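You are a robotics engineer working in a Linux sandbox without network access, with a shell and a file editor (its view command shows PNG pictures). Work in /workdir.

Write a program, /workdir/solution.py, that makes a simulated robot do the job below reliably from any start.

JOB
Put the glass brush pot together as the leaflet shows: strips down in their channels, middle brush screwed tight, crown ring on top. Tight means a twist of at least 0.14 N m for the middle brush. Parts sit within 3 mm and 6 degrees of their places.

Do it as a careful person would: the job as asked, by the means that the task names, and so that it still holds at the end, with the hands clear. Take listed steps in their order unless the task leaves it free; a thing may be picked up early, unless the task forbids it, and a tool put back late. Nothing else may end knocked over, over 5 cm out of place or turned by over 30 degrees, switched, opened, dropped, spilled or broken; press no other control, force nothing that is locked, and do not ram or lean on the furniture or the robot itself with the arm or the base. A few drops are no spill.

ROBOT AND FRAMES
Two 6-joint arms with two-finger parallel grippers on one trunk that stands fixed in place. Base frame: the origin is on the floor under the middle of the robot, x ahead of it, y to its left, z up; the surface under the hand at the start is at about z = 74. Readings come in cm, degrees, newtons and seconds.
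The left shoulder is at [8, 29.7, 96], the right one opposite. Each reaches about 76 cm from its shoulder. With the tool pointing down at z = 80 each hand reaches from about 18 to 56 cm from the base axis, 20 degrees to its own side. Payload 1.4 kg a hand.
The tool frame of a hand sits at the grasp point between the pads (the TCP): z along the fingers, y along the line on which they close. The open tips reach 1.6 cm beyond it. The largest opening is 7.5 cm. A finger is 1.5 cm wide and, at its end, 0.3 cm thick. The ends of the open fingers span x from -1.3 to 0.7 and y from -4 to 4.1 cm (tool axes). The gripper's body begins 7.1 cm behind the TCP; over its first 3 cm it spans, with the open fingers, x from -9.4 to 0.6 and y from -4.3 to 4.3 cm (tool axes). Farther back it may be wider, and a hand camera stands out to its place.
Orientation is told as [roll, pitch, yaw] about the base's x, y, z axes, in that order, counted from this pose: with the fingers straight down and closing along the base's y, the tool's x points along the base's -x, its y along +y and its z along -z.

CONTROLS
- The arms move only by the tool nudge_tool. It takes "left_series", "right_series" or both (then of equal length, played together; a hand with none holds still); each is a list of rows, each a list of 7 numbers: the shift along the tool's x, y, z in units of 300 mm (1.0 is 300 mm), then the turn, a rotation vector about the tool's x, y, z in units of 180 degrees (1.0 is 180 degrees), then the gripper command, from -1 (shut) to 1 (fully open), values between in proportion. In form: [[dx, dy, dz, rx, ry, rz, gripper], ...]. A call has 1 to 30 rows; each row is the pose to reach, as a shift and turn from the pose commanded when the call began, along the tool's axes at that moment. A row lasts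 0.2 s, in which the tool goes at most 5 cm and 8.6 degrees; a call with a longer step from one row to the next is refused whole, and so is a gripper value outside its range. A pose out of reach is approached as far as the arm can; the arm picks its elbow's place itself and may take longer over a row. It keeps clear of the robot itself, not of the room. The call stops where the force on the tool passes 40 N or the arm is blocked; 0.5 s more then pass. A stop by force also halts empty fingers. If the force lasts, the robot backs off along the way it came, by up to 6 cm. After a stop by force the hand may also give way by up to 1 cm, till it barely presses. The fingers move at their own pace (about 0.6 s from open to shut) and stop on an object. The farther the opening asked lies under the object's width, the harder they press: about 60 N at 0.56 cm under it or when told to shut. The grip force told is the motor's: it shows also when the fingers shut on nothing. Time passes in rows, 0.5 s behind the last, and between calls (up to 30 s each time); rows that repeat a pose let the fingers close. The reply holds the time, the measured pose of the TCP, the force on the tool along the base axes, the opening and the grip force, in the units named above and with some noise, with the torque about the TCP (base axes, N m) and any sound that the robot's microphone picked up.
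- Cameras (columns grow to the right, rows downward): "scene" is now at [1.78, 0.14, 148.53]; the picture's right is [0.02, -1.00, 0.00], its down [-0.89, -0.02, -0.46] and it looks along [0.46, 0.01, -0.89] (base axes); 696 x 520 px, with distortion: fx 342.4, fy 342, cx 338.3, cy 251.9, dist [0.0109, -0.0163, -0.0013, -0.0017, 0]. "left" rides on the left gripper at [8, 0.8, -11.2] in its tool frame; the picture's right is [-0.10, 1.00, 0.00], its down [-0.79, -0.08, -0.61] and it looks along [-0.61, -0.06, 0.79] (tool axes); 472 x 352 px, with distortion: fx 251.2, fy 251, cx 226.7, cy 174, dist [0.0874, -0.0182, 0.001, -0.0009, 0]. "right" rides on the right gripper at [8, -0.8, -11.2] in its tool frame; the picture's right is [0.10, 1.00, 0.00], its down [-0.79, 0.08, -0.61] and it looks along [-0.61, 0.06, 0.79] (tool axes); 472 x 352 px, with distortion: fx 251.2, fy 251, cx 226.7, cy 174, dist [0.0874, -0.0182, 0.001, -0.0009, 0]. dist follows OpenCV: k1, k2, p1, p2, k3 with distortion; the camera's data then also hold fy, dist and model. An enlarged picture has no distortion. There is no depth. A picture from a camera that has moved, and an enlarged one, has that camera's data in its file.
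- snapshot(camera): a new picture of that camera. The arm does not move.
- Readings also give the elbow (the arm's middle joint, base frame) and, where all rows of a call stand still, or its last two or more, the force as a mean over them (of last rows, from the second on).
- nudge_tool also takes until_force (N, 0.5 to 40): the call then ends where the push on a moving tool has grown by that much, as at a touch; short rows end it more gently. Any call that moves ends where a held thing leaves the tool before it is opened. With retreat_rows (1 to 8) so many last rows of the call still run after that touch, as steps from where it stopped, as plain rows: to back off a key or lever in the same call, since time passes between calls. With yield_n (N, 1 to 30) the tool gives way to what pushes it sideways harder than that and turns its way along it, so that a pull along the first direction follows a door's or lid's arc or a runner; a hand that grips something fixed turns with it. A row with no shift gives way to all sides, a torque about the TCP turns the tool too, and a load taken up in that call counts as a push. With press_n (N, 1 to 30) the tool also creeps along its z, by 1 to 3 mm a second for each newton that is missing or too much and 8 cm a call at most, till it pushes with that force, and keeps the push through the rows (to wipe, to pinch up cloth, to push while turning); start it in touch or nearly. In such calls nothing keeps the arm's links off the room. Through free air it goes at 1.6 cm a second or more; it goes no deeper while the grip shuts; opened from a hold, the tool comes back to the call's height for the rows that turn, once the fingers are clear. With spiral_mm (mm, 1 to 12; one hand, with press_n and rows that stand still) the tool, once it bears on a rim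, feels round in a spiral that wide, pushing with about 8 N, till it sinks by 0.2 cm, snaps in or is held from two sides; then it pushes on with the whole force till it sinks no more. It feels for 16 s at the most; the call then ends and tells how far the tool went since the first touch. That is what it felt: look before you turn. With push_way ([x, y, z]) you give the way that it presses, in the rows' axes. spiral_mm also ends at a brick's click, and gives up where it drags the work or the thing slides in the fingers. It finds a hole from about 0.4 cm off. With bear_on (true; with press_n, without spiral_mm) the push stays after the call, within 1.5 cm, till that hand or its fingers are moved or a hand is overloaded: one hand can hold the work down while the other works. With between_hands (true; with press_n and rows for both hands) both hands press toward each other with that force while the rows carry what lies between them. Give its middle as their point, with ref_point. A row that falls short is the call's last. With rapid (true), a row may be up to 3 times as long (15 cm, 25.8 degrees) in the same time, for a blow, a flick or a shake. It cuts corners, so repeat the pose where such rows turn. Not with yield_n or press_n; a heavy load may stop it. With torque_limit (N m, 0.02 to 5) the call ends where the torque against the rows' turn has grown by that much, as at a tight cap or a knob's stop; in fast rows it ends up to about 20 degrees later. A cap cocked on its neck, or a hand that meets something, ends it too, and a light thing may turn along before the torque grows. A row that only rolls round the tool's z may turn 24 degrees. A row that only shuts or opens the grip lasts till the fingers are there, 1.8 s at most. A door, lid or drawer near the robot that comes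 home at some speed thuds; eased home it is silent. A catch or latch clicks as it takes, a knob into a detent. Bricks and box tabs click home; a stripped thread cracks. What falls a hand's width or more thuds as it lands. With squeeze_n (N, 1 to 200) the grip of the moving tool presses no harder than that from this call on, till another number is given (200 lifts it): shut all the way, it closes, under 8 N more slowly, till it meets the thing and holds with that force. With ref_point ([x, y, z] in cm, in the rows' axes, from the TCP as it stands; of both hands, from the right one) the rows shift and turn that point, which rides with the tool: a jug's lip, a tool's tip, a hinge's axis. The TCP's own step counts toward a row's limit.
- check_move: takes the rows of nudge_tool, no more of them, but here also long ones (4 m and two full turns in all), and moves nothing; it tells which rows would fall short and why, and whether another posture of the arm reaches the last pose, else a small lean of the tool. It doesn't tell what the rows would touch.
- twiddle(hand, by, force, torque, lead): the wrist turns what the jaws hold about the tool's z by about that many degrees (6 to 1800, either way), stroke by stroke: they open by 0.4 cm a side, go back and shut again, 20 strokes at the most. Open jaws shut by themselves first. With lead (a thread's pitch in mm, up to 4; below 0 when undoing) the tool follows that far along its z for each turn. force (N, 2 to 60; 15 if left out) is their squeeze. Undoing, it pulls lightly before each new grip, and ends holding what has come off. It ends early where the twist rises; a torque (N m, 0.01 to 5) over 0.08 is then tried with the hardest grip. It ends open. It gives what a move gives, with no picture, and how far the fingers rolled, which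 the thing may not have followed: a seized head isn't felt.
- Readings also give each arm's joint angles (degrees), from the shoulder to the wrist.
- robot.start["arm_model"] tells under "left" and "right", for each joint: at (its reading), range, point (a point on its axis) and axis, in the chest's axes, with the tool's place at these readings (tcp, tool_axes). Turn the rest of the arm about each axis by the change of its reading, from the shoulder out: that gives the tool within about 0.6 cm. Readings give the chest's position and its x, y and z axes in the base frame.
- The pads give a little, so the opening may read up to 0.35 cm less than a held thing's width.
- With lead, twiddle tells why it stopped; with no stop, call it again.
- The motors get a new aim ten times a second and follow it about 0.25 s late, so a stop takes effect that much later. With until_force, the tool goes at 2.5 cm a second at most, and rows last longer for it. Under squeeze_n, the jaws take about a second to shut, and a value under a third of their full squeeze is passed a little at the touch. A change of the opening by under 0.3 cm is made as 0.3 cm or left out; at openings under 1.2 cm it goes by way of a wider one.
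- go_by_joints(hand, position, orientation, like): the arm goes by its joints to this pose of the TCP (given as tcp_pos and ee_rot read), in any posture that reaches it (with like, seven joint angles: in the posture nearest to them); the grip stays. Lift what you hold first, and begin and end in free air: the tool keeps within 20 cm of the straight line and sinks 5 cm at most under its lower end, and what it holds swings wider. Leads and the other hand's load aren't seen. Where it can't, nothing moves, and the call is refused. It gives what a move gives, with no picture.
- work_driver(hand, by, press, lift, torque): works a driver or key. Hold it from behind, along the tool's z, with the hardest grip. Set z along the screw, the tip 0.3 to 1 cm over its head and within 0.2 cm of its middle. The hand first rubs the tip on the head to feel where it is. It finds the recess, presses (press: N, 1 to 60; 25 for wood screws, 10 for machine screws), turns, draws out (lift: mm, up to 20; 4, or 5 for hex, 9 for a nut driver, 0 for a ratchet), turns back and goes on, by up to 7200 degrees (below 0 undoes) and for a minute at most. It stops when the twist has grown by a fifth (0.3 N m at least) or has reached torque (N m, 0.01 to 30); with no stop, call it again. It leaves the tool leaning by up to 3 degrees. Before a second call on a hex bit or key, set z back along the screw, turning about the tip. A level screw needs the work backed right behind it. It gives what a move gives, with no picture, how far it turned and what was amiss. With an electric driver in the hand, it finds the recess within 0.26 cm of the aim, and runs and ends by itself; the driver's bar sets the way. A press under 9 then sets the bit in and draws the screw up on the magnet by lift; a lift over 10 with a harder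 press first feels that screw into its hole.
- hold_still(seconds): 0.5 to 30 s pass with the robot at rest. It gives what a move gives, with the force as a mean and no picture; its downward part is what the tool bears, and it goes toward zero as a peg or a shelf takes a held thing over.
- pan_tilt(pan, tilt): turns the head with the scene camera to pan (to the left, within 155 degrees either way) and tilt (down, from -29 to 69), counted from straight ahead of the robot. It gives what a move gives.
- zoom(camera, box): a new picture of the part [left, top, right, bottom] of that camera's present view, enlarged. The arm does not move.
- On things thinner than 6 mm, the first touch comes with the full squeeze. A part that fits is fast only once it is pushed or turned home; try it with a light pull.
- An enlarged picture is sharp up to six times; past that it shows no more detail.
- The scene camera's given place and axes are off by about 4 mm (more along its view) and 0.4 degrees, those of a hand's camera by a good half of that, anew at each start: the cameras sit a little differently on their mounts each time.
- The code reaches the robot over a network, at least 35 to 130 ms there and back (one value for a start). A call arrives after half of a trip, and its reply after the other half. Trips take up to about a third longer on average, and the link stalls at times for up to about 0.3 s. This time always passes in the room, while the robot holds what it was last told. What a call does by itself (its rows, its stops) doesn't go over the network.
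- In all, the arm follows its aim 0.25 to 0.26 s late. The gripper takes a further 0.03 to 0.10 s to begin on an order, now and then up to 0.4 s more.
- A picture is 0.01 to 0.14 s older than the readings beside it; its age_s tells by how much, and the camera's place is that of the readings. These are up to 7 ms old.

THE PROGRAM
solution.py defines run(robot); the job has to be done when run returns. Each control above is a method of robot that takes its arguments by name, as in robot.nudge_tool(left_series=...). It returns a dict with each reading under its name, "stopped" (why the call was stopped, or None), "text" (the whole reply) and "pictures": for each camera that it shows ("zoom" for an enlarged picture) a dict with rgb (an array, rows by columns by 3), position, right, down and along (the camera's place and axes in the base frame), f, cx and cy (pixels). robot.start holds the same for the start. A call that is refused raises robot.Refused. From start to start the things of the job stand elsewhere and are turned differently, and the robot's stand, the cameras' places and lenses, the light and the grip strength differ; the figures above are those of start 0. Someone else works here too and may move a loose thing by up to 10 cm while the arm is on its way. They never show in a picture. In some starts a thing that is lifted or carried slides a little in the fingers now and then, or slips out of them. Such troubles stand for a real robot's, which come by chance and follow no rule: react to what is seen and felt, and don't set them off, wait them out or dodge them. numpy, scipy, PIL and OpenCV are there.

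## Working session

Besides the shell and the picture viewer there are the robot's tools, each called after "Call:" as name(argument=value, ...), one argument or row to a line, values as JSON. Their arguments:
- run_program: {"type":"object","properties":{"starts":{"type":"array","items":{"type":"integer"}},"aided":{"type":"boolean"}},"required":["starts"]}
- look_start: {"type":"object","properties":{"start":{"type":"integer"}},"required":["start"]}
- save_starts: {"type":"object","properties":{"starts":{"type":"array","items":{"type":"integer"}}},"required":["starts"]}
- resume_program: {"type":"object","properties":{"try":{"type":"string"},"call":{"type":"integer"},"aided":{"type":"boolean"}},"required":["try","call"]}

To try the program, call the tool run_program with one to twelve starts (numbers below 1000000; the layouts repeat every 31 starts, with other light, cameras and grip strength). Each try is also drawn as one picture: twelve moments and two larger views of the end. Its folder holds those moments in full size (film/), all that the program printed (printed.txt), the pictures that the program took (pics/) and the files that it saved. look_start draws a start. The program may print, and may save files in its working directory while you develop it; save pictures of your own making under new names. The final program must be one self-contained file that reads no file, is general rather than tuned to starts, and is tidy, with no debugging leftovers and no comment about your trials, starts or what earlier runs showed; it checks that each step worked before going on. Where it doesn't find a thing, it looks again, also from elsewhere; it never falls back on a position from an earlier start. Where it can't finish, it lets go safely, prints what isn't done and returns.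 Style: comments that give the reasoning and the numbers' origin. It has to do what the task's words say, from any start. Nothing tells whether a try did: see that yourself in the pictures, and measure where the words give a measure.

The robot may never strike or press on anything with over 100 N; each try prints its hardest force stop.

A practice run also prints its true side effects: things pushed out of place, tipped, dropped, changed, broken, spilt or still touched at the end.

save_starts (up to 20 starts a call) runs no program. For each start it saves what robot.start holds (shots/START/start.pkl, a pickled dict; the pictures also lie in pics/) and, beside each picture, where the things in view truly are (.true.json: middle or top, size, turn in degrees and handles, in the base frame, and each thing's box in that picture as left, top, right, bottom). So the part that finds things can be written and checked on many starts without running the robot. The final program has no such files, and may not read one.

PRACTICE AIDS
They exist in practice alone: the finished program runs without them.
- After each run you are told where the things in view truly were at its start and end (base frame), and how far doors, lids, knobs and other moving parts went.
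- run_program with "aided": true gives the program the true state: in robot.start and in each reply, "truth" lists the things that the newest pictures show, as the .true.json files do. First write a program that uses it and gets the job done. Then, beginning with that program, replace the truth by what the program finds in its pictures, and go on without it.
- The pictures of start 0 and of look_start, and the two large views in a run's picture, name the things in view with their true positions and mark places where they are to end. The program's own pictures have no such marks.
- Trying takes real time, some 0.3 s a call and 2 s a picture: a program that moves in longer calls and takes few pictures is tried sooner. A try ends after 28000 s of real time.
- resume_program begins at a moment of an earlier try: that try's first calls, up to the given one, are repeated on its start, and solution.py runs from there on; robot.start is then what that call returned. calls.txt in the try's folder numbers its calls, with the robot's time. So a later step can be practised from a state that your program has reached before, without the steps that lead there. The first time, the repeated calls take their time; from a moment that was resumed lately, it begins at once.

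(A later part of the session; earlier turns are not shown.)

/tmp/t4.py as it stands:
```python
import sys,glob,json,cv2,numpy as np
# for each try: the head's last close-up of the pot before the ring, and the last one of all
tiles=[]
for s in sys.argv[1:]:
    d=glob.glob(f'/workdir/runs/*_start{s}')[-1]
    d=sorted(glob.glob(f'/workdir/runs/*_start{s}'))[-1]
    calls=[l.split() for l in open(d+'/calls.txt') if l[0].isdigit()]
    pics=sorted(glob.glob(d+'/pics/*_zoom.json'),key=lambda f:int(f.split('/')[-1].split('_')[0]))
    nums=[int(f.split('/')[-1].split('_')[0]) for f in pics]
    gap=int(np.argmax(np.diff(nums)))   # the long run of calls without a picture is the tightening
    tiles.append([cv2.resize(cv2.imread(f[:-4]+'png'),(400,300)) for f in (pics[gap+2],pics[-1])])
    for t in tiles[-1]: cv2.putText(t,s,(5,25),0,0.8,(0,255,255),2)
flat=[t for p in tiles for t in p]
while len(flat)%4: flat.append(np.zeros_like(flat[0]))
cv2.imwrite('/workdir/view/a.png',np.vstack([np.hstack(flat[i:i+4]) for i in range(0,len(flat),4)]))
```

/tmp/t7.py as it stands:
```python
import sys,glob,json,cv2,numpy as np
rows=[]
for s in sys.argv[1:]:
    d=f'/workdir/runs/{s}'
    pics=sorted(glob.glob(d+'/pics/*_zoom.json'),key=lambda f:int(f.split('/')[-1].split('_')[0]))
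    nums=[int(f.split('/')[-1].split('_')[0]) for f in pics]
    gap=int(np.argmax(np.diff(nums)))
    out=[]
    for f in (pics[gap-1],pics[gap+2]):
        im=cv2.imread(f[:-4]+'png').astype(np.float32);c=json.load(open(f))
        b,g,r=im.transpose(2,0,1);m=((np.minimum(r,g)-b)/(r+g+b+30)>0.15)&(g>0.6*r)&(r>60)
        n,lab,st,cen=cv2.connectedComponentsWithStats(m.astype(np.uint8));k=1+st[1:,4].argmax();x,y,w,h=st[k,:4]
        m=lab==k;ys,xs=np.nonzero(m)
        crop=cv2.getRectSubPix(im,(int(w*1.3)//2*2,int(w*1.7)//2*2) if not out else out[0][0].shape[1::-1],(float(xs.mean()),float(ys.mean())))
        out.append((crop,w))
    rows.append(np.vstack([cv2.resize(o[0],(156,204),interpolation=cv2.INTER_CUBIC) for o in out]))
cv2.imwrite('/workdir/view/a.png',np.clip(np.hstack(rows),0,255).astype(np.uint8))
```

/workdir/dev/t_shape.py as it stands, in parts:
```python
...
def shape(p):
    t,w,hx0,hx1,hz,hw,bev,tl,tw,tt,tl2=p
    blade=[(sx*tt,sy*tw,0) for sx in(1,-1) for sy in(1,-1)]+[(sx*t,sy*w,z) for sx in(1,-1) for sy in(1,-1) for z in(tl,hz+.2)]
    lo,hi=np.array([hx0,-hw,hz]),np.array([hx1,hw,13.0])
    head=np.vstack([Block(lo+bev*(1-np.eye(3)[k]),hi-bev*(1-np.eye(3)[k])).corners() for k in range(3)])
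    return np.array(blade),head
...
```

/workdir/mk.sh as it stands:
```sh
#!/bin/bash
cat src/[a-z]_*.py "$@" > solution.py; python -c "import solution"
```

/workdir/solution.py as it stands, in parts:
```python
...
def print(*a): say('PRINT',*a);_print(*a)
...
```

```bash
cd /workdir && for s in 58 61; do echo == $s; grep -B5 "PRINT Setback" runs/029_start$s/trace.txt | grep -v " step \|SEATS\|pot now" | cut -c1-175; done
```

```text
== 58
[79 t116 r393 c57]   recog STRIP [ 0.1  -0.16  0.23] [ 0.9 -0.4 -0.2] share 0.94 [80.] like 7.89 sd [0.03 0.25 0.03]
[80 t117 r395 c57]   reach left 1 calls, off [-0.12 -0.06  0.14] 0.42 F [0.  0.1 0.8] misses []
[81 t119 r397 c57]   reach left 1 calls, off [-0.08 -0.07 -0.06] 0.36 F [-0.7 -0.3  0.9] misses []
[82 t120 r398 c57]   gap 1.20
[83 t121 r401 c58]    ! nudge_tool stopped in row 6 (left hand): the held thing left the tool; the commanded pose is now the measured one 
[83 t121 r401 c58] PRINT Setback: the strip slipped out of the left hand.
--
[148 t210 r599 c84]   recog STRIP [-0.07  0.02 -0.18] [-0.2 -1.7  0.5] share 0.97 [73.] like 13.71 sd [0.3  0.03 0.02]
[149 t212 r601 c84]   reach left 1 calls, off [ 0.07 -0.23  0.14] 0.74 F [-0.3 -0.4  1. ] misses []
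[150 t214 r602 c84]   reach left 1 calls, off [ 0.05 -0.11 -0.  ] 0.20 F [ 4.5 -2.9 -1.3] misses []
[151 t215 r604 c84]   gap 2.29
[152 t216 r606 c84]    ! nudge_tool stopped in row 6 (left hand): the held thing left the tool; the commanded pose is now the measured one 
[152 t216 r606 c84] PRINT Setback: the strip slipped out of the left hand.
--
[283 t401 r977 c132]   MISSED
[287 t410 r999 c136] cal right 8 before [ 0.29 -0.48 -0.21] [ 0.4  0.3 -0.2] after [-0.01 -0.11 -0.04] [ 0.2  0.2 -0.1]
[289 t410 r1006 c137]   recog STRIP [ 0.07  0.28 -0.  ] [-0.1  0.3 -2.3] share 0.74 [80. 63.] like 9.18 sd [0.02 0.02 0.02]
[289 t410 r1006 c137]   held off seat [-0.11 -0.08 -0.43] [-1.4  0.3 -5.3] vs truth [ 0.17  0.15 -0.04]
[292 t417 r1013 c137]   reach left 3 calls, off [-0.06  0.    0.83] 0.54 F [-1.5 -0.7 -1.6] misses [1.21, 0.78]
[292 t417 r1013 c137] PRINT Setback: the left arm is held back.
== 61
[271 t394 r946 c117]   released at 0.00
[278 t406 r968 c122] TAKE  left STRIP [41.66 10.88 75.23] w3.1 z6.1 lean90 open 5.50 q [-29.  51.  -9. -44.   3.  17.]
[280 t409 r973 c122]   recog STRIP [2.35 0.47 0.31] [-0.3  0.2 -4.2] share 0.55 [64.] like 4.88 sd [0.08 0.46 0.1 ]
[280 t409 r973 c122] PRINT Setback: the strip has been moved.
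--
[354 t529 r1220 c157]   gap 2.64
[358 t538 r1244 c158] TAKE  right STRIP [53.59 -1.15 93.07] w2.4 z3.0 lean150 open 4.80 q [ 12.  48. -21. -57.  69.  32.]
[361 t541 r1253 c159]   recog STRIP [0.33 0.88 0.15] [ 6.2  0.5 -0.3] share 0.54 [45. 16.] like 2.56 sd [0.07 0.03 0.26]
[362 t543 r1257 c159]   reach right 1 calls, off [ 0.06 -0.26  0.22] 0.65 F [ 3.5 -1.6  0.3] misses []
[365 t546 r1262 c159]   reach right 3 calls, off [-0.04 -0.03 -0.09] 0.37 F [ 1.5 -1.1 -0.5] misses [0.69, 0.19]
[366 t548 r1264 c159] PRINT Setback: the fingers closed to 3.5 cm on something 2.4 cm wide.
--
[374 t570 r1318 c164] TAKE  right STRIP [39.73 13.17 99.13] w2.4 z3.1 lean90 open 4.80 q [  35.   46.  -31.  -31.   41. -106.]
[377 t573 r1328 c166]   recog STRIP [ 0.26  0.54 -0.28] [ 2.5 -0.4 -0.3] share 0.25 [ 0. 13.] like 5.72 sd [0.3  0.29 0.32]
[377 t573 r1330 c166]   recog STRIP [ 0.29 -0.1  -0.23] [-4.6 -0.7 -1.8] share 0.53 [ 0. 29.] like 5.46 sd [0.28 0.38 0.38]
[379 t577 r1336 c166]   reach right 2 calls, off [-0.13 -0.01 -0.19] 0.62 F [9.5 4.6 1.6] misses [0.44]
[381 t579 r1341 c166]   reach right 2 calls, off [-0.09 -0.01 -0.09] 0.07 F [ 1.  -0.6  0.7] misses [0.71]
[382 t580 r1344 c166] PRINT Setback: the fingers closed to 3.4 cm on something 2.4 cm wide.
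[389 t601 r1384 c171] TAKE  right STRIP [55.74  1.74 94.06] w2.4 z2.9 lean135 open 4.80 q [ 28.  35. -15. -63.  14.   2.]
[392 t604 r1393 c172]   recog STRIP [ 0.66 -0.07  0.13] [ 0.4 -1.3  0.4] share 0.37 [ 3. 43.] like 5.35 sd [0.12 0.05 0.31]
[392 t604 r1394 c172]   recog STRIP [0.35 0.   0.21] [ 1.  -0.6  0.7] share 0.38 [ 3. 42.] like 4.37 sd [0.15 0.06 0.36]
[392 t604 r1394 c172] PRINT Setback: the strip isn't where it was.
```

```bash
cd /workdir && ./mk.sh && md5sum solution.py final_026.py && python -c "
import random
random.seed(5)
print([31*random.randrange(100,30000)+l for l in list(range(10))+[11,12]]);print([31*random.randrange(100,30000)+l for l in list(range(13,21))+[10,25,27,30]])"
```

```text
7bb8c571e5c1490a80047b2993eff248  solution.py
7bb8c571e5c1490a80047b2993eff248  final_026.py
[635841, 262571, 756588, 367291, 810840, 704449, 857900, 754671, 665423, 541517, 32561, 856728]
[476080, 791320, 256075, 662331, 55786, 918238, 162428, 118099, 380752, 479595, 885294, 253579]
```

Call:
run_program(
  starts=[635841,262571,756588,367291,810840,704449,857900,754671,665423,541517,32561,856728],
)

```text
start 635841: the program ran to its end; ended at 861 s after 545 calls; force stops 0; side effects: none; picture: runs/030_start635841/film.png
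truly, at the start (base frame, cm): brush pot middle [41.4, 1.9, 82.1], turned 83.0 degrees; brush strip middle [34.2, 29.6, 75.5], turned -11.0 degrees; brush strip middle [51.4, 45.3, 75.1], turned -67.0 degrees; brush strip middle [24.8, 14.1, 75.7], turned -112.0 degrees; brush strip middle [29.8, 33.4, 75.9], turned -172.0 degrees; brush strip middle [60.5, 27.2, 75.6], turned 179.0 degrees; brush strip middle [37.0, 45.0, 75.1], turned 109.0 degrees; crown ring middle [49.0, -35.4, 75.9], turned -70.0 degrees; middle brush middle [25.4, -21.5, 76.5], turned -11.0 degrees; strip tray middle [42.6, 26.8, 76.2], turned -84.0 degrees
truly, at the end (base frame, cm): brush pot middle [41.4, 1.9, 82.1], turned 83.0 degrees; brush strip middle [43.5, -3.3, 82.3], turned -157.0 degrees; brush strip middle [39.3, 7.1, 82.3], turned 23.0 degrees; brush strip middle [38.0, -2.6, 82.3], turned 143.0 degrees; brush strip middle [47.0, 1.1, 82.3], turned -97.0 degrees; brush strip middle [44.9, 6.3, 82.3], turned -37.0 degrees; crown ring middle [41.5, 1.9, 87.7], turned 76.0 degrees; middle brush middle [41.4, 1.9, 83.5], turned 15.0 degrees; ring tray middle [47.9, -36.7, 76.7], turned -92.0 degrees; strip tray middle [42.6, 26.8, 76.2], turned -84.0 degrees
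Setback: the strip has slid in the fingers.
The brush pot is put together.

start 262571: the program ran to its end; ended at 1026 s after 654 calls; force stops 0; side effects: none; picture: runs/030_start262571/film.png
truly, at the start (base frame, cm): brush pot middle [52.2, -15.3, 82.1], turned -172.0 degrees; brush strip middle [53.1, 14.0, 75.5], turned 161.0 degrees; brush strip middle [44.5, 22.0, 77.0], turned 82.0 degrees; brush strip middle [58.9, -2.0, 75.8], turned -130.0 degrees; brush strip middle [33.1, 16.0, 75.1], turned 169.0 degrees; brush strip middle [58.6, 26.9, 75.7], turned 80.0 degrees; brush strip middle [46.6, 0.4, 75.7], turned -88.0 degrees; crown ring middle [53.6, -44.6, 75.9], turned -89.0 degrees; middle brush middle [31.7, -37.8, 76.6], turned 150.0 degrees; ring tray middle [49.6, -43.1, 76.7], turned -89.0 degrees; strip tray middle [53.7, 13.3, 76.2], turned -88.0 degrees
truly, at the end (base frame, cm): brush pot middle [52.2, -15.3, 82.1], turned -172.0 degrees; brush strip middle [47.8, -18.8, 82.3], turned 128.0 degrees; brush strip middle [57.4, -17.4, 82.3], turned -112.0 degrees; brush strip middle [47.0, -13.2, 82.3], turned 68.0 degrees; brush strip middle [56.6, -11.9, 82.3], turned -52.0 degrees; brush strip middle [53.0, -20.9, 82.3], turned -172.0 degrees; brush strip middle [51.4, -9.8, 82.3], turned 8.0 degrees; crown ring middle [52.1, -15.3, 87.7], turned 17.0 degrees; middle brush middle [52.2, -15.3, 83.5], turned 130.0 degrees; ring tray middle [49.6, -43.1, 76.7], turned -89.0 degrees
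Setback: the strip slipped out of the left hand.
Setback: the strip slipped out of the left hand.
Setback: the strip isn't where it was.
Setback: the strip has slid in the fingers.
The brush pot is put together.

start 756588: the program ran to its end; ended at 1303 s after 820 calls; force stops 0; side effects: none; picture: runs/030_start756588/film.png
truly, at the start (base frame, cm): brush pot middle [52.2, -20.4, 82.1], turned -88.0 degrees; brush strip middle [69.7, 9.6, 75.8], turned 83.0 degrees; brush strip middle [55.9, 27.4, 75.1], turned 82.0 degrees; brush strip middle [45.2, -0.5, 75.1], turned 69.0 degrees; brush strip middle [37.5, 14.1, 75.5], turned -14.0 degrees; brush strip middle [60.6, -6.0, 75.7], turned -14.0 degrees; brush strip middle [55.3, 16.8, 76.1], turned -113.0 degrees; crown ring middle [49.4, -49.7, 75.9], turned -99.0 degrees; middle brush middle [36.6, -37.8, 82.1], turned -80.0 degrees; strip tray middle [48.5, 14.0, 76.2], turned -102.0 degrees; ring tray middle [45.7, -47.6, 76.7], turned -99.0 degrees
truly, at the end (base frame, cm): brush pot middle [52.2, -20.4, 82.1], turned -88.0 degrees; brush strip middle [54.8, -15.4, 82.3], turned -28.0 degrees; brush strip middle [49.5, -25.4, 82.3], turned 152.0 degrees; brush strip middle [49.2, -15.6, 82.3], turned 32.0 degrees; brush strip middle [46.6, -20.6, 82.3], turned 92.0 degrees; brush strip middle [57.8, -20.2, 82.3], turned -88.0 degrees; brush strip middle [55.2, -25.1, 82.3], turned -148.0 degrees; crown ring middle [52.1, -20.3, 87.7], turned -97.0 degrees; middle brush middle [52.2, -20.4, 83.5], turned -48.0 degrees; ring tray middle [45.7, -47.6, 76.7], turned -99.0 degrees
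Setback: the strip has slid in the fingers.
Setback: the fingers closed to 3.1 cm on something 2.4 cm wide.
Setback: the strip has slid in the fingers.
Setback: the strip has slid in the fingers.
Setback: the left arm is held back.
Setback: the left arm is held back.
Setback: the right arm is held back.
Setback: the middle brush met something on its way in.
The brush pot is put together.

start 367291: the program ran to its end; ended at 872 s after 576 calls; force stops 0; side effects: none; picture: runs/030_start367291/film.png
truly, at the start (base frame, cm): brush pot middle [47.1, 0.8, 82.1], turned 101.0 degrees; brush strip middle [31.5, 50.7, 75.1], turned -179.0 degrees; brush strip middle [60.8, 24.5, 76.2], turned 64.0 degrees; brush strip middle [49.3, 27.7, 75.9], turned -72.0 degrees; brush strip middle [48.0, 15.0, 75.7], turned -4.0 degrees; brush strip middle [36.3, 32.6, 75.5], turned 20.0 degrees; brush strip middle [46.1, 32.9, 75.5], turned -46.0 degrees; crown ring middle [50.8, -26.9, 75.9], turned -88.0 degrees; middle brush middle [26.4, -26.7, 76.5], turned 170.0 degrees; strip tray middle [45.6, 31.9, 76.2], turned -82.0 degrees; ring tray middle [46.7, -25.5, 76.7], turned -88.0 degrees
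truly, at the end (base frame, cm): brush pot middle [47.1, 0.8, 82.1], turned 101.0 degrees; brush strip middle [49.0, 6.0, 82.3], turned -19.0 degrees; brush strip middle [50.9, -3.4, 82.3], turned -139.0 degrees; brush strip middle [43.5, 5.0, 82.3], turned 41.0 degrees; brush strip middle [41.6, -0.3, 82.3], turned 101.0 degrees; brush strip middle [52.6, 1.8, 82.3], turned -79.0 degrees; brush strip middle [45.3, -4.5, 82.3], turned 161.0 degrees; crown ring middle [47.2, 0.8, 87.7], turned -141.0 degrees; middle brush middle [47.1, 0.8, 83.5], turned -168.0 degrees; strip tray middle [45.5, 31.9, 76.2], turned -82.0 degrees
Setback: the right arm is held back.
Setback: the crown ring isn't where it was.
The brush pot is put together.

start 810840: the program ran to its end; ended at 799 s after 512 calls; force stops 0; side effects: none; picture: runs/030_start810840/film.png
truly, at the start (base frame, cm): brush pot middle [39.5, -0.6, 82.1], turned 86.0 degrees; brush strip middle [49.0, 32.9, 80.6], turned 6.0 degrees; brush strip middle [26.9, 23.3, 76.7], turned 115.0 degrees; brush strip middle [45.1, 20.2, 75.7], turned 63.0 degrees; brush strip middle [20.6, 32.1, 75.1], turned 144.0 degrees; brush strip middle [34.9, 26.5, 76.0], turned -25.0 degrees; brush strip middle [35.7, 38.6, 76.1], turned 98.0 degrees; crown ring middle [39.9, -33.0, 75.9], turned -92.0 degrees; middle brush middle [42.7, -14.8, 76.5], turned -89.0 degrees; strip tray middle [40.1, 36.0, 76.2], turned -84.0 degrees; ring tray middle [35.9, -31.4, 76.7], turned -92.0 degrees; brush pot leaflet middle [65.3, -6.0, 87.3], turned -100.0 degrees
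truly, at the end (base frame, cm): brush pot middle [39.5, -0.6, 82.1], turned 86.0 degrees; brush strip middle [45.0, -1.0, 82.3], turned -94.0 degrees; brush strip middle [37.0, 4.4, 82.3], turned 26.0 degrees; brush strip middle [36.4, -5.3, 82.3], turned 146.0 degrees; brush strip middle [42.6, 4.0, 82.3], turned -34.0 degrees; brush strip middle [41.9, -5.6, 82.3], turned -154.0 degrees; brush strip middle [33.9, -0.2, 82.3], turned 86.0 degrees; crown ring middle [39.5, -0.6, 87.7], turned -123.0 degrees; middle brush middle [39.5, -0.6, 83.5], turned 89.0 degrees; strip tray middle [40.1, 36.0, 76.2], turned -84.0 degrees; ring tray middle [35.9, -31.4, 76.7], turned -92.0 degrees
The brush pot is put together.

start 704449: the program ran to its end; ended at 837 s after 550 calls; force stops 0; side effects: none; picture: runs/030_start704449/film.png
truly, at the start (base frame, cm): brush pot middle [44.5, -0.5, 82.1], turned -1.0 degrees; brush strip middle [42.0, 33.3, 76.1], turned 133.0 degrees; brush strip middle [49.8, 44.0, 75.1], turned -127.0 degrees; brush strip middle [52.1, 32.2, 76.1], turned 120.0 degrees; brush strip middle [62.1, 25.4, 75.8], turned -11.0 degrees; brush strip middle [38.1, 22.6, 76.1], turned 153.0 degrees; brush strip middle [52.7, 23.8, 75.5], turned -25.0 degrees; crown ring middle [51.0, -45.3, 75.9], turned 66.0 degrees; middle brush middle [31.1, -28.3, 76.5], turned -39.0 degrees; strip tray middle [48.7, 25.8, 76.2], turned -107.0 degrees
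truly, at the end (base frame, cm): brush pot middle [44.5, -0.5, 82.1], turned -1.0 degrees; brush strip middle [39.6, 2.4, 82.3], turned 59.0 degrees; brush strip middle [39.6, -3.3, 82.3], turned 119.0 degrees; brush strip middle [44.3, -6.1, 82.3], turned 179.0 degrees; brush strip middle [49.3, -3.4, 82.3], turned -121.0 degrees; brush strip middle [44.6, 5.1, 82.3], turned -1.0 degrees; brush strip middle [49.4, 2.2, 82.3], turned -61.0 degrees; crown ring middle [44.5, -0.5, 87.7], turned 162.0 degrees; middle brush middle [44.5, -0.5, 83.5], turned 113.0 degrees; ring tray middle [51.3, -43.2, 76.7], turned -95.0 degrees
The brush pot is put together.

start 857900: the program ran to its end; ended at 923 s after 594 calls; force stops 0; side effects: none; picture: runs/030_start857900/film.png
truly, at the start (base frame, cm): brush pot middle [43.2, -0.9, 82.1], turned -155.0 degrees; brush strip middle [49.0, 43.4, 75.6], turned -80.0 degrees; brush strip middle [35.8, 43.3, 75.9], turned -124.0 degrees; brush strip middle [32.9, 6.1, 75.5], turned 111.0 degrees; brush strip middle [64.6, 41.8, 75.1], turned 2.0 degrees; brush strip middle [47.5, 35.2, 76.1], turned -2.0 degrees; brush strip middle [50.9, 17.7, 75.8], turned -97.0 degrees; crown ring middle [53.6, -28.9, 75.9], turned -12.0 degrees; middle brush middle [32.0, -22.7, 76.5], turned -20.0 degrees; strip tray middle [48.5, 29.0, 76.2], turned -90.0 degrees; ring tray middle [52.2, -29.0, 76.7], turned -78.0 degrees
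truly, at the end (base frame, cm): brush pot middle [43.2, -0.9, 82.1], turned -155.0 degrees; brush strip middle [40.8, 4.2, 82.3], turned 25.0 degrees; brush strip middle [46.4, 3.7, 82.3], turned -35.0 degrees; brush strip middle [40.1, -5.5, 82.3], turned 145.0 degrees; brush strip middle [45.6, -6.0, 82.3], turned -155.0 degrees; brush strip middle [48.8, -1.4, 82.3], turned -95.0 degrees; brush strip middle [37.6, -0.4, 82.3], turned 85.0 degrees; crown ring middle [43.2, -0.9, 87.7], turned 3.0 degrees; middle brush middle [43.2, -0.9, 83.5], turned 107.0 degrees
The brush pot is put together.

start 754671: the program ran to its end; ended at 838 s after 561 calls; force stops 0; side effects: none; picture: runs/030_start754671/film.png
truly, at the start (base frame, cm): brush pot middle [54.6, -1.0, 82.1], turned -118.0 degrees; brush strip middle [47.4, 29.4, 75.5], turned 161.0 degrees; brush strip middle [34.9, 30.6, 75.5], turned 170.0 degrees; brush strip middle [62.9, 41.7, 76.4], turned -115.0 degrees; brush strip middle [39.6, 28.2, 77.0], turned 162.0 degrees; brush strip middle [39.1, 54.2, 75.7], turned 179.0 degrees; brush strip middle [44.2, 43.8, 76.0], turned 150.0 degrees; crown ring middle [51.4, -32.6, 75.9], turned -99.0 degrees; middle brush middle [32.7, -18.1, 76.5], turned 164.0 degrees; strip tray middle [46.1, 34.5, 76.2], turned -90.0 degrees; ring tray middle [47.6, -30.5, 76.7], turned -99.0 degrees
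truly, at the end (base frame, cm): brush pot middle [54.6, -1.0, 82.1], turned -118.0 degrees; brush strip middle [59.3, 2.0, 82.3], turned -58.0 degrees; brush strip middle [54.4, 4.5, 82.3], turned 2.0 degrees; brush strip middle [54.7, -6.7, 82.3], turned -178.0 degrees; brush strip middle [59.6, -3.6, 82.3], turned -118.0 degrees; brush strip middle [49.6, 1.6, 82.3], turned 62.0 degrees; brush strip middle [49.8, -4.0, 82.3], turned 122.0 degrees; crown ring middle [54.6, -1.0, 87.7], turned -136.0 degrees; middle brush middle [54.6, -1.0, 83.5], turned 129.0 degrees; strip tray middle [46.1, 34.5, 76.2], turned -90.0 degrees; ring tray middle [47.6, -30.5, 76.7], turned -99.0 degrees
The brush pot is put together.

start 665423: the program ran to its end; ended at 992 s after 630 calls; force stops 0; side effects: none; picture: runs/030_start665423/film.png
truly, at the start (base frame, cm): brush pot middle [45.5, -13.2, 82.1], turned -55.0 degrees; brush strip middle [27.9, 31.0, 75.7], turned -133.0 degrees; brush strip middle [42.7, 29.6, 76.0], turned 125.0 degrees; brush strip middle [51.3, 26.0, 76.1], turned -91.0 degrees; brush strip middle [33.3, 30.5, 75.7], turned -108.0 degrees; brush strip middle [49.1, 1.3, 75.1], turned -78.0 degrees; brush strip middle [34.7, 12.6, 75.5], turned -10.0 degrees; crown ring middle [46.8, -45.0, 75.9], turned -160.0 degrees; middle brush middle [32.7, -25.6, 76.5], turned 104.0 degrees; strip tray middle [43.4, 15.8, 76.2], turned -85.0 degrees; ring tray middle [42.5, -43.9, 76.7], turned -74.0 degrees
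truly, at the end (base frame, cm): brush pot middle [45.5, -13.2, 82.1], turned -55.0 degrees; brush strip middle [40.5, -10.8, 82.3], turned 65.0 degrees; brush strip middle [41.0, -16.4, 82.3], turned 125.0 degrees; brush strip middle [50.1, -10.0, 82.3], turned -55.0 degrees; brush strip middle [46.1, -18.8, 82.3], turned -175.0 degrees; brush strip middle [45.1, -7.6, 82.3], turned 5.0 degrees; brush strip middle [50.6, -15.6, 82.3], turned -115.0 degrees; crown ring middle [45.6, -13.2, 87.7], turned -114.0 degrees; middle brush middle [45.5, -13.2, 83.5], turned -69.0 degrees; ring tray middle [42.5, -43.9, 76.7], turned -74.0 degrees
Setback: the strip isn't where it was.
Setback: the strip has slid in the fingers.
Setback: the crown ring slipped out of the right hand.
The brush pot is put together.

start 541517: the program ran to its end; ended at 873 s after 558 calls; force stops 0; side effects: none; picture: runs/030_start541517/film.png
truly, at the start (base frame, cm): brush pot middle [49.3, -6.0, 82.1], turned 160.0 degrees; brush strip middle [66.9, 29.8, 75.9], turned 14.0 degrees; brush strip middle [56.9, 23.0, 75.5], turned -180.0 degrees; brush strip middle [47.1, 39.1, 75.1], turned -57.0 degrees; brush strip middle [38.5, 24.9, 75.9], turned -41.0 degrees; brush strip middle [71.2, 12.0, 76.3], turned 50.0 degrees; brush strip middle [45.4, 18.4, 75.5], turned 144.0 degrees; crown ring middle [58.6, -45.7, 75.9], turned -96.0 degrees; middle brush middle [38.9, -24.9, 76.5], turned 118.0 degrees; strip tray middle [54.8, 23.5, 76.2], turned -92.0 degrees
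truly, at the end (base frame, cm): brush pot middle [49.3, -6.0, 82.1], turned 160.0 degrees; brush strip middle [53.0, -10.3, 82.3], turned -140.0 degrees; brush strip middle [54.8, -5.0, 82.3], turned -80.0 degrees; brush strip middle [43.8, -7.0, 82.3], turned 100.0 degrees; brush strip middle [45.7, -1.7, 82.3], turned 40.0 degrees; brush strip middle [51.3, -0.8, 82.3], turned -20.0 degrees; brush strip middle [47.4, -11.3, 82.3], turned 160.0 degrees; crown ring middle [49.4, -6.1, 87.7], turned -145.0 degrees; middle brush middle [49.3, -6.0, 83.5], turned 168.0 degrees
The brush pot is put together.

start 32561: the program ran to its end; ended at 914 s after 606 calls; force stops 0; side effects: none; picture: runs/030_start32561/film.png
truly, at the start (base frame, cm): brush pot middle [52.0, -6.1, 82.1], turned -4.0 degrees; brush strip middle [53.5, 9.8, 75.1], turned -99.0 degrees; brush strip middle [32.9, 23.8, 75.9], turned 171.0 degrees; brush strip middle [56.1, 24.4, 76.1], turned 0.0 degrees; brush strip middle [53.4, 24.3, 75.5], turned -5.0 degrees; brush strip middle [25.7, 7.6, 75.1], turned -150.0 degrees; brush strip middle [33.5, 43.9, 75.1], turned 173.0 degrees; crown ring middle [41.9, -42.3, 75.9], turned 143.0 degrees; middle brush middle [40.5, -24.2, 76.5], turned -88.0 degrees; strip tray middle [43.5, 24.0, 76.2], turned -90.0 degrees; ring tray middle [43.5, -39.0, 76.7], turned -90.0 degrees
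truly, at the end (base frame, cm): brush pot middle [52.0, -6.1, 82.1], turned -4.0 degrees; brush strip middle [56.6, -9.3, 82.3], turned -124.0 degrees; brush strip middle [57.0, -3.7, 82.3], turned -64.0 degrees; brush strip middle [51.6, -11.7, 82.3], turned 176.0 degrees; brush strip middle [52.4, -0.5, 82.3], turned -4.0 degrees; crown ring middle [52.1, -6.1, 87.7], turned 134.0 degrees; middle brush middle [52.0, -6.1, 83.5], turned -19.0 degrees; ring tray middle [43.5, -39.0, 76.7], turned -90.0 degrees
The brush pot is put together.

start 856728: the program ran to its end; ended at 854 s after 554 calls; force stops 0; side effects: none; picture: runs/030_start856728/film.png
truly, at the start (base frame, cm): brush pot middle [59.8, -6.8, 82.1], turned 55.0 degrees; brush strip middle [38.0, 29.5, 75.1], turned -177.0 degrees; brush strip middle [56.1, 28.6, 75.5], turned -27.0 degrees; brush strip middle [59.8, 14.1, 76.5], turned 17.0 degrees; brush strip middle [43.6, 21.3, 75.5], turned -18.0 degrees; brush strip middle [71.9, 37.0, 75.6], turned -22.0 degrees; brush strip middle [38.2, 9.8, 75.1], turned 14.0 degrees; crown ring middle [57.7, -41.6, 75.9], turned -40.0 degrees; middle brush middle [36.8, -38.1, 76.5], turned 168.0 degrees; strip tray middle [54.7, 23.4, 76.2], turned -89.0 degrees
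truly, at the end (base frame, cm): brush pot middle [56.4, -1.7, 82.1], turned 54.0 degrees; brush strip middle [57.0, 3.9, 82.3], turned -6.0 degrees; brush strip middle [51.3, -3.9, 82.3], turned 114.0 degrees; brush strip middle [61.0, -4.9, 82.3], turned -126.0 degrees; brush strip middle [61.5, 0.6, 82.3], turned -66.0 degrees; brush strip middle [55.9, -7.3, 82.3], turned 174.0 degrees; brush strip middle [51.9, 1.6, 82.3], turned 54.0 degrees; crown ring middle [56.4, -1.6, 87.7], turned -18.0 degrees; middle brush middle [56.4, -1.7, 83.5], turned 118.0 degrees; ring tray middle [55.2, -43.7, 76.7], turned -93.0 degrees
Setback: the pot has been moved.
The brush pot is put together.
```

```bash
cd /workdir && python /tmp/t7.py 030_start{635841,262571,756588,367291,810840,704449,857900,754671,665423,541517,32561,856728} && cp view/a.png view/b.png && sed -i 's/(400,300)/(264,198)/; s/%4/%6/; s/i+4\]/i+6]/; s/len(flat),4/len(flat),6/' /tmp/t4.py && python /tmp/t4.py 635841 262571 756588 367291 810840 704449 857900 754671 665423 541517 32561 856728 && python -c "
import cv2,numpy as np
a=cv2.imread('view/a.png');b=cv2.imread('view/b.png');b=cv2.resize(b,(a.shape[1],int(b.shape[0]*a.shape[1]/b.shape[1])));cv2.imwrite('view/a.png',np.vstack([a,b]))"
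```

```text
(no output)
```

View /workdir/view/a.png

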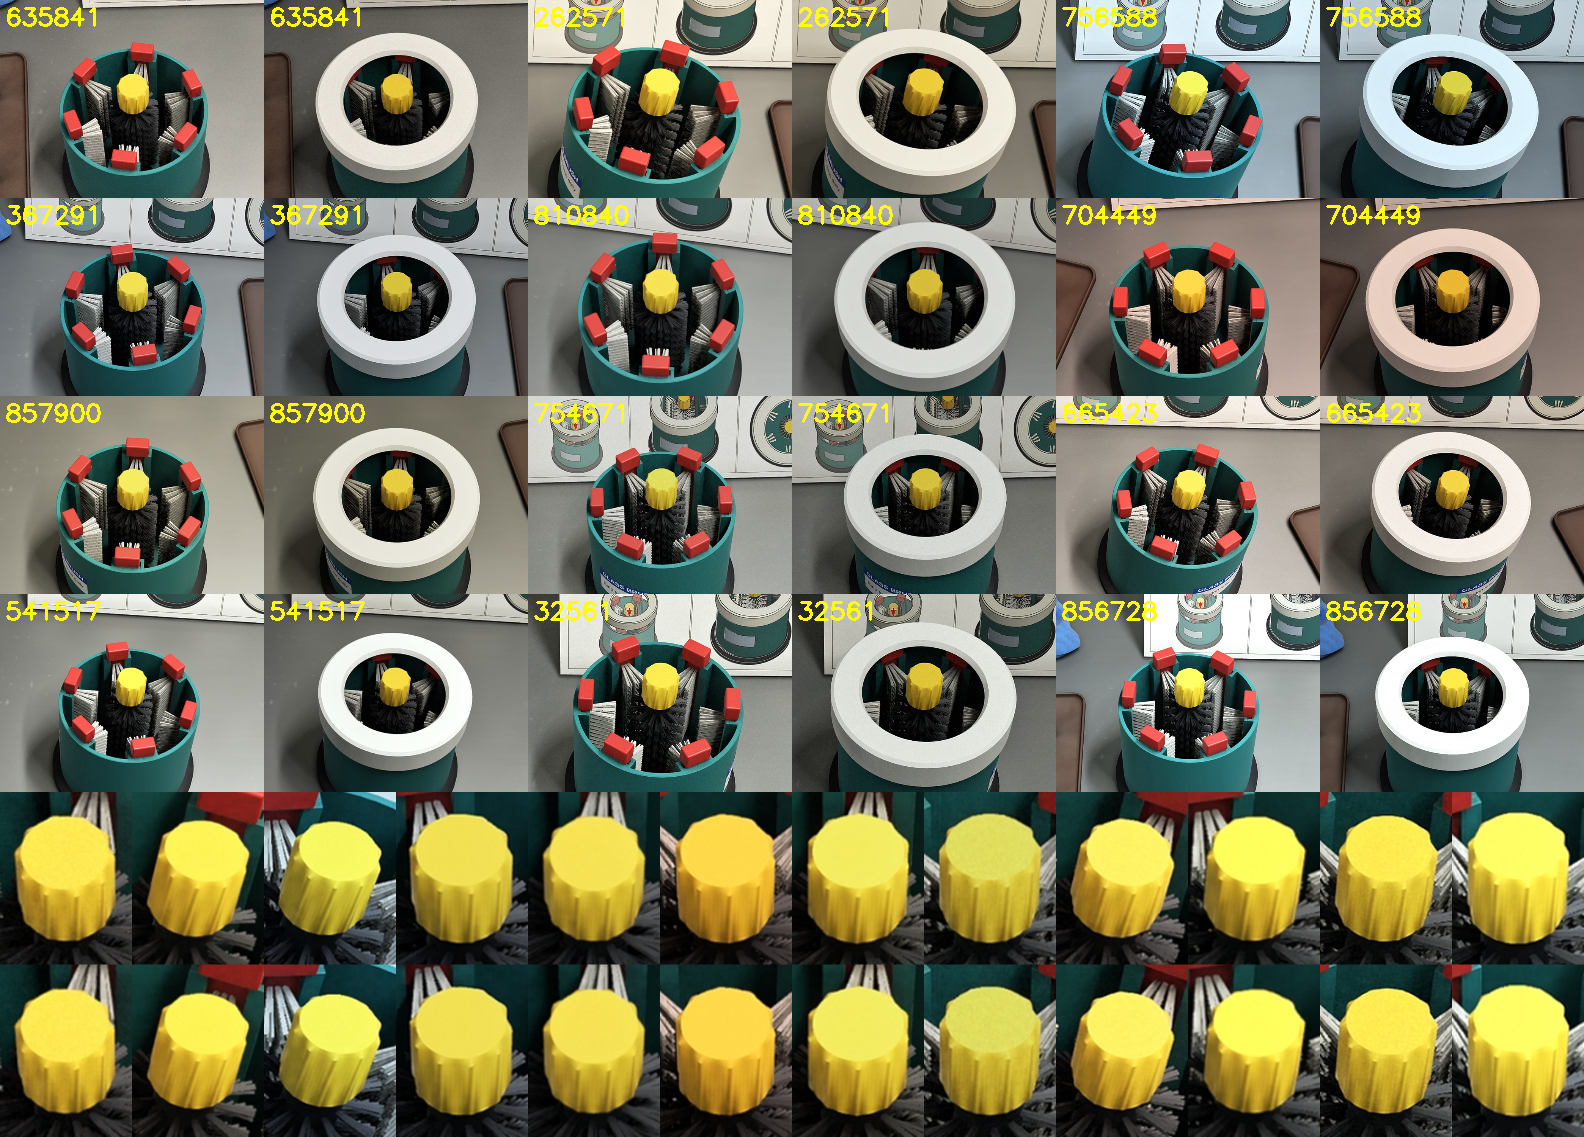

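Call:
run_program(
  starts=[476080,791320,256075,662331,55786,918238,162428,118099,380752],
)

```text
start 476080: the program ran to its end; ended at 925 s after 598 calls; force stops 0; side effects: none; picture: runs/031_start476080/film.png
truly, at the start (base frame, cm): brush pot middle [45.6, -14.4, 82.1], turned 6.0 degrees; brush strip middle [57.1, 15.7, 75.1], turned 13.0 degrees; brush strip middle [22.3, 11.3, 76.4], turned -128.0 degrees; brush strip middle [54.4, 11.9, 75.5], turned -173.0 degrees; brush strip middle [43.9, 3.3, 75.9], turned -82.0 degrees; brush strip middle [22.4, 23.1, 75.1], turned 174.0 degrees; brush strip middle [38.7, 19.4, 75.5], turned -26.0 degrees; crown ring middle [42.9, -55.7, 75.9], turned -79.0 degrees; middle brush middle [38.9, -33.9, 76.5], turned 99.0 degrees; strip tray middle [38.5, 14.0, 76.2], turned -90.0 degrees; brush pot leaflet middle [67.3, -18.6, 87.3], turned -91.0 degrees
truly, at the end (base frame, cm): brush pot middle [45.6, -14.4, 82.1], turned 6.0 degrees; brush strip middle [50.7, -16.7, 82.3], turned -114.0 degrees; brush strip middle [45.1, -8.8, 82.3], turned 6.0 degrees; brush strip middle [41.1, -17.7, 82.3], turned 126.0 degrees; brush strip middle [50.2, -11.2, 82.3], turned -54.0 degrees; brush strip middle [46.2, -20.0, 82.3], turned -174.0 degrees; crown ring middle [45.6, -14.4, 87.7], turned -84.0 degrees; middle brush middle [45.6, -14.4, 83.5], turned 83.0 degrees; ring tray middle [37.6, -53.4, 76.7], turned -89.0 degrees
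Setback: the crown ring isn't where it was.
The brush pot is put together.

start 791320: the program ran to its end; ended at 857 s after 532 calls; force stops 0; side effects: none; picture: runs/031_start791320/film.png
truly, at the start (base frame, cm): brush pot middle [50.4, -8.3, 82.1], turned -122.0 degrees; brush strip middle [40.5, 28.7, 75.5], turned 20.0 degrees; brush strip middle [45.2, 21.8, 77.3], turned 162.0 degrees; brush strip middle [63.2, 20.6, 76.3], turned -68.0 degrees; brush strip middle [48.0, 20.6, 75.5], turned 167.0 degrees; brush strip middle [52.9, 22.4, 76.1], turned 9.0 degrees; brush strip middle [55.4, 28.3, 76.1], turned 44.0 degrees; crown ring middle [54.2, -42.0, 75.9], turned -101.0 degrees; middle brush middle [42.3, -32.1, 82.1], turned -101.0 degrees; ring tray middle [50.6, -39.8, 76.7], turned -101.0 degrees; strip tray middle [52.8, 27.9, 76.2], turned -72.0 degrees
truly, at the end (base frame, cm): brush pot middle [50.4, -8.3, 82.1], turned -122.0 degrees; brush strip middle [55.3, -5.6, 82.3], turned -62.0 degrees; brush strip middle [50.2, -13.9, 82.3], turned 178.0 degrees; brush strip middle [50.7, -2.7, 82.3], turned -2.0 degrees; brush strip middle [55.1, -11.3, 82.3], turned -122.0 degrees; brush strip middle [45.6, -5.3, 82.3], turned 58.0 degrees; crown ring middle [50.4, -8.3, 87.7], turned 27.0 degrees; middle brush middle [50.4, -8.3, 83.5], turned -30.0 degrees; ring tray middle [50.6, -39.8, 76.7], turned -101.0 degrees
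The brush pot is put together.

start 256075: the program ran to its end; ended at 809 s after 511 calls; force stops 0; side effects: none; picture: runs/031_start256075/film.png
truly, at the start (base frame, cm): brush pot middle [41.5, -11.6, 82.1], turned 86.0 degrees; brush strip middle [62.6, 42.9, 75.1], turned 127.0 degrees; brush strip middle [40.9, 3.2, 75.7], turned -29.0 degrees; brush strip middle [47.7, 43.6, 75.1], turned -141.0 degrees; brush strip middle [32.5, 28.7, 75.6], turned -10.0 degrees; brush strip middle [39.7, 14.5, 76.1], turned -77.0 degrees; brush strip middle [46.3, 36.6, 75.9], turned -116.0 degrees; crown ring middle [48.9, -42.0, 75.9], turned -95.0 degrees; middle brush middle [25.7, -26.2, 76.5], turned -23.0 degrees; strip tray middle [47.3, 26.2, 76.2], turned -98.0 degrees
truly, at the end (base frame, cm): brush pot middle [41.5, -11.7, 82.1], turned 86.0 degrees; brush strip middle [43.9, -16.7, 82.3], turned -154.0 degrees; brush strip middle [39.0, -6.6, 82.3], turned 26.0 degrees; brush strip middle [47.1, -12.0, 82.3], turned -94.0 degrees; brush strip middle [44.7, -7.0, 82.3], turned -34.0 degrees; brush strip middle [35.9, -11.2, 82.3], turned 86.0 degrees; brush strip middle [38.3, -16.3, 82.3], turned 146.0 degrees; crown ring middle [41.5, -11.7, 87.7], turned -48.0 degrees; middle brush middle [41.5, -11.7, 83.5], turned 109.0 degrees; ring tray middle [45.1, -40.2, 76.7], turned -95.0 degrees
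The brush pot is put together.

start 662331: the program ran to its end; ended at 959 s after 594 calls; force stops 0; side effects: none; picture: runs/031_start662331/film.png
truly, at the start (base frame, cm): brush pot middle [57.8, -6.0, 82.1], turned 119.0 degrees; brush strip middle [54.6, 26.5, 75.5], turned 11.0 degrees; brush strip middle [70.9, 34.2, 75.1], turned 13.0 degrees; brush strip middle [55.9, 10.4, 75.1], turned 10.0 degrees; brush strip middle [37.5, 29.4, 75.1], turned 178.0 degrees; brush strip middle [64.0, 32.6, 76.1], turned 7.0 degrees; brush strip middle [43.3, 15.6, 75.6], turned 93.0 degrees; crown ring middle [55.1, -37.4, 75.9], turned -105.0 degrees; middle brush middle [44.0, -26.7, 82.1], turned -105.0 degrees; ring tray middle [51.6, -34.9, 76.7], turned -105.0 degrees; strip tray middle [53.5, 29.0, 76.2], turned -90.0 degrees
truly, at the end (base frame, cm): brush pot middle [57.8, -6.0, 82.1], turned 119.0 degrees; brush strip middle [62.7, -3.3, 82.3], turned -61.0 degrees; brush strip middle [62.7, -8.8, 82.3], turned -121.0 degrees; brush strip middle [53.0, -8.8, 82.3], turned 119.0 degrees; brush strip middle [57.9, -0.4, 82.3], turned -1.0 degrees; brush strip middle [53.0, -3.1, 82.3], turned 59.0 degrees; brush strip middle [57.8, -11.6, 82.3], turned 179.0 degrees; crown ring middle [57.8, -6.1, 87.7], turned -157.0 degrees; middle brush middle [57.8, -6.0, 83.5], turned 1.0 degrees; ring tray middle [51.6, -34.9, 76.7], turned -105.0 degrees
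Setback: the strip isn't where it was.
Setback: the pot has been moved.
The brush pot is put together.

start 55786: the program ran to its end; ended at 991 s after 619 calls; force stops 0; side effects: none; picture: runs/031_start55786/film.png
truly, at the start (base frame, cm): brush pot middle [50.7, -14.7, 82.1], turned -171.0 degrees; brush strip middle [52.1, -0.2, 75.7], turned -177.0 degrees; brush strip middle [44.5, 3.3, 75.6], turned -144.0 degrees; brush strip middle [53.0, 14.5, 75.5], turned -29.0 degrees; brush strip middle [41.5, 14.9, 77.0], turned 52.0 degrees; brush strip middle [50.0, 22.1, 75.5], turned -103.0 degrees; brush strip middle [30.3, 8.8, 75.1], turned 136.0 degrees; crown ring middle [56.9, -49.0, 75.9], turned -94.0 degrees; middle brush middle [52.3, -29.8, 76.5], turned -91.0 degrees; ring tray middle [53.0, -47.2, 76.7], turned -94.0 degrees; strip tray middle [51.6, 18.2, 76.2], turned -103.0 degrees
truly, at the end (base frame, cm): brush pot middle [50.7, -14.7, 82.1], turned -171.0 degrees; brush strip middle [49.8, -9.2, 82.3], turned 9.0 degrees; brush strip middle [55.9, -16.6, 82.3], turned -111.0 degrees; brush strip middle [46.4, -18.3, 82.3], turned 129.0 degrees; brush strip middle [45.4, -12.8, 82.3], turned 69.0 degrees; brush strip middle [51.6, -20.2, 82.3], turned -171.0 degrees; brush strip middle [55.0, -11.1, 82.3], turned -51.0 degrees; crown ring middle [50.6, -14.7, 87.7], turned -34.0 degrees; middle brush middle [50.7, -14.7, 83.5], turned 70.0 degrees; ring tray middle [53.0, -47.2, 76.7], turned -94.0 degrees
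Setback: the middle brush missed its place.
Setback: the middle brush isn't where the hand should hold it.
The brush pot is put together.

start 918238: the program ran to its end; ended at 977 s after 601 calls; force stops 0; side effects: none; picture: runs/031_start918238/film.png
truly, at the start (base frame, cm): brush pot middle [57.1, -11.0, 82.1], turned -164.0 degrees; brush strip middle [67.4, 26.8, 75.5], turned -5.0 degrees; brush strip middle [44.2, 24.9, 75.5], turned -14.0 degrees; brush strip middle [37.4, 21.7, 75.1], turned 173.0 degrees; brush strip middle [43.1, 8.2, 75.6], turned -87.0 degrees; brush strip middle [55.6, 19.1, 75.5], turned 168.0 degrees; brush strip middle [65.9, 3.4, 75.1], turned -26.0 degrees; crown ring middle [52.3, -51.7, 75.9], turned -90.0 degrees; middle brush middle [48.1, -34.4, 76.5], turned 94.0 degrees; strip tray middle [55.5, 23.4, 76.2], turned -90.0 degrees
truly, at the end (base frame, cm): brush pot middle [57.1, -11.0, 82.1], turned -164.0 degrees; brush strip middle [51.7, -9.5, 82.3], turned 76.0 degrees; brush strip middle [55.6, -5.6, 82.3], turned 16.0 degrees; brush strip middle [61.1, -7.0, 82.3], turned -44.0 degrees; brush strip middle [53.2, -15.0, 82.3], turned 136.0 degrees; brush strip middle [58.6, -16.4, 82.3], turned -164.0 degrees; brush strip middle [62.6, -12.4, 82.3], turned -104.0 degrees; crown ring middle [57.2, -10.9, 87.7], turned 18.0 degrees; middle brush middle [57.1, -11.0, 83.5], turned 170.0 degrees; ring tray middle [53.9, -48.3, 76.7], turned -86.0 degrees
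The brush pot is put together.

start 162428: the program ran to its end; ended at 970 s after 587 calls; force stops 0; side effects: none; picture: runs/031_start162428/film.png
truly, at the start (base frame, cm): brush pot middle [41.6, -5.6, 82.1], turned -179.0 degrees; brush strip middle [41.6, 18.0, 75.8], turned -91.0 degrees; brush strip middle [45.4, 43.2, 75.8], turned -59.0 degrees; brush strip middle [53.3, 26.4, 76.1], turned -174.0 degrees; brush strip middle [42.5, 29.3, 75.5], turned 8.0 degrees; brush strip middle [34.5, 37.2, 76.1], turned 120.0 degrees; brush strip middle [26.2, 13.5, 75.1], turned 22.0 degrees; crown ring middle [47.5, -35.5, 75.9], turned -90.0 degrees; middle brush middle [26.8, -20.7, 76.5], turned -64.0 degrees; strip tray middle [43.5, 29.0, 76.2], turned -90.0 degrees; ring tray middle [43.5, -34.0, 76.7], turned -90.0 degrees
truly, at the end (base frame, cm): brush pot middle [41.6, -5.6, 82.1], turned -179.0 degrees; brush strip middle [46.5, -8.2, 82.3], turned -119.0 degrees; brush strip middle [41.7, -11.2, 82.3], turned -179.0 degrees; brush strip middle [41.4, 0.0, 82.3], turned 1.0 degrees; brush strip middle [36.8, -8.5, 82.3], turned 121.0 degrees; brush strip middle [36.7, -2.9, 82.3], turned 61.0 degrees; brush strip middle [46.4, -2.7, 82.3], turned -59.0 degrees; crown ring middle [41.7, -5.7, 87.7], turned 25.0 degrees; middle brush middle [41.6, -5.6, 83.5], turned 123.0 degrees; ring tray middle [43.5, -34.0, 76.7], turned -90.0 degrees; strip tray middle [43.4, 29.0, 76.2], turned -90.0 degrees
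Setback: the fingers closed to 0.0 cm on something 1.3 cm wide.
The brush pot is put together.

start 118099: the program ran to its end; ended at 909 s after 561 calls; force stops 0; side effects: none; picture: runs/031_start118099/film.png
truly, at the start (base frame, cm): brush pot middle [50.0, -12.1, 82.1], turned -20.0 degrees; brush strip middle [50.2, 2.3, 75.7], turned 26.0 degrees; brush strip middle [60.0, 33.4, 75.9], turned 127.0 degrees; brush strip middle [51.9, 25.1, 76.1], turned 2.0 degrees; brush strip middle [58.3, 17.9, 75.5], turned 170.0 degrees; brush strip middle [40.4, 13.5, 76.1], turned -164.0 degrees; brush strip middle [40.0, 25.0, 77.0], turned 38.0 degrees; crown ring middle [59.6, -42.1, 75.9], turned 180.0 degrees; middle brush middle [30.5, -33.6, 76.5], turned -15.0 degrees; strip tray middle [48.2, 19.4, 76.2], turned -95.0 degrees
truly, at the end (base frame, cm): brush pot middle [50.0, -12.1, 82.1], turned -21.0 degrees; brush strip middle [53.6, -16.4, 82.3], turned -140.0 degrees; brush strip middle [48.1, -17.4, 82.3], turned 160.0 degrees; brush strip middle [52.0, -6.9, 82.3], turned -21.0 degrees; brush strip middle [55.5, -11.2, 82.3], turned -81.0 degrees; brush strip middle [46.5, -7.8, 82.3], turned 39.0 degrees; brush strip middle [44.5, -13.1, 82.3], turned 100.0 degrees; crown ring middle [50.1, -12.2, 87.7], turned -143.0 degrees; middle brush middle [50.0, -12.1, 83.5], turned 97.0 degrees
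Setback: the strip slipped out of the left hand.
Setback: the way is out of reach.
The brush pot is put together.

start 380752: the program ran to its end; ended at 902 s after 606 calls; force stops 0; side effects: none; picture: runs/031_start380752/film.png
truly, at the start (base frame, cm): brush pot middle [45.7, -13.4, 82.1], turned -7.0 degrees; brush strip middle [57.6, 21.8, 75.1], turned -4.0 degrees; brush strip middle [50.2, 3.9, 75.1], turned 82.0 degrees; brush strip middle [41.9, 21.3, 75.5], turned 152.0 degrees; brush strip middle [38.7, 38.3, 75.7], turned 113.0 degrees; brush strip middle [39.2, 4.8, 75.7], turned 29.0 degrees; brush strip middle [30.7, 21.0, 75.5], turned -14.0 degrees; crown ring middle [46.4, -45.2, 75.9], turned 101.0 degrees; middle brush middle [25.8, -33.5, 76.5], turned 179.0 degrees; strip tray middle [41.5, 23.2, 76.2], turned -96.0 degrees; ring tray middle [46.2, -43.2, 76.7], turned -90.0 degrees
truly, at the end (base frame, cm): brush pot middle [45.7, -13.4, 82.1], turned -7.0 degrees; brush strip middle [40.6, -15.6, 82.3], turned 113.0 degrees; brush strip middle [50.2, -16.7, 82.3], turned -127.0 degrees; brush strip middle [50.8, -11.1, 82.3], turned -67.0 degrees; brush strip middle [45.0, -18.9, 82.3], turned 173.0 degrees; brush strip middle [41.2, -10.0, 82.3], turned 53.0 degrees; brush strip middle [46.3, -7.8, 82.3], turned -7.0 degrees; crown ring middle [45.8, -13.3, 87.7], turned -69.0 degrees; middle brush middle [45.7, -13.4, 83.5], turned 117.0 degrees; ring tray middle [46.2, -43.2, 76.7], turned -90.0 degrees; strip tray middle [41.5, 23.2, 76.2], turned -96.0 degrees
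The brush pot is put together.
```

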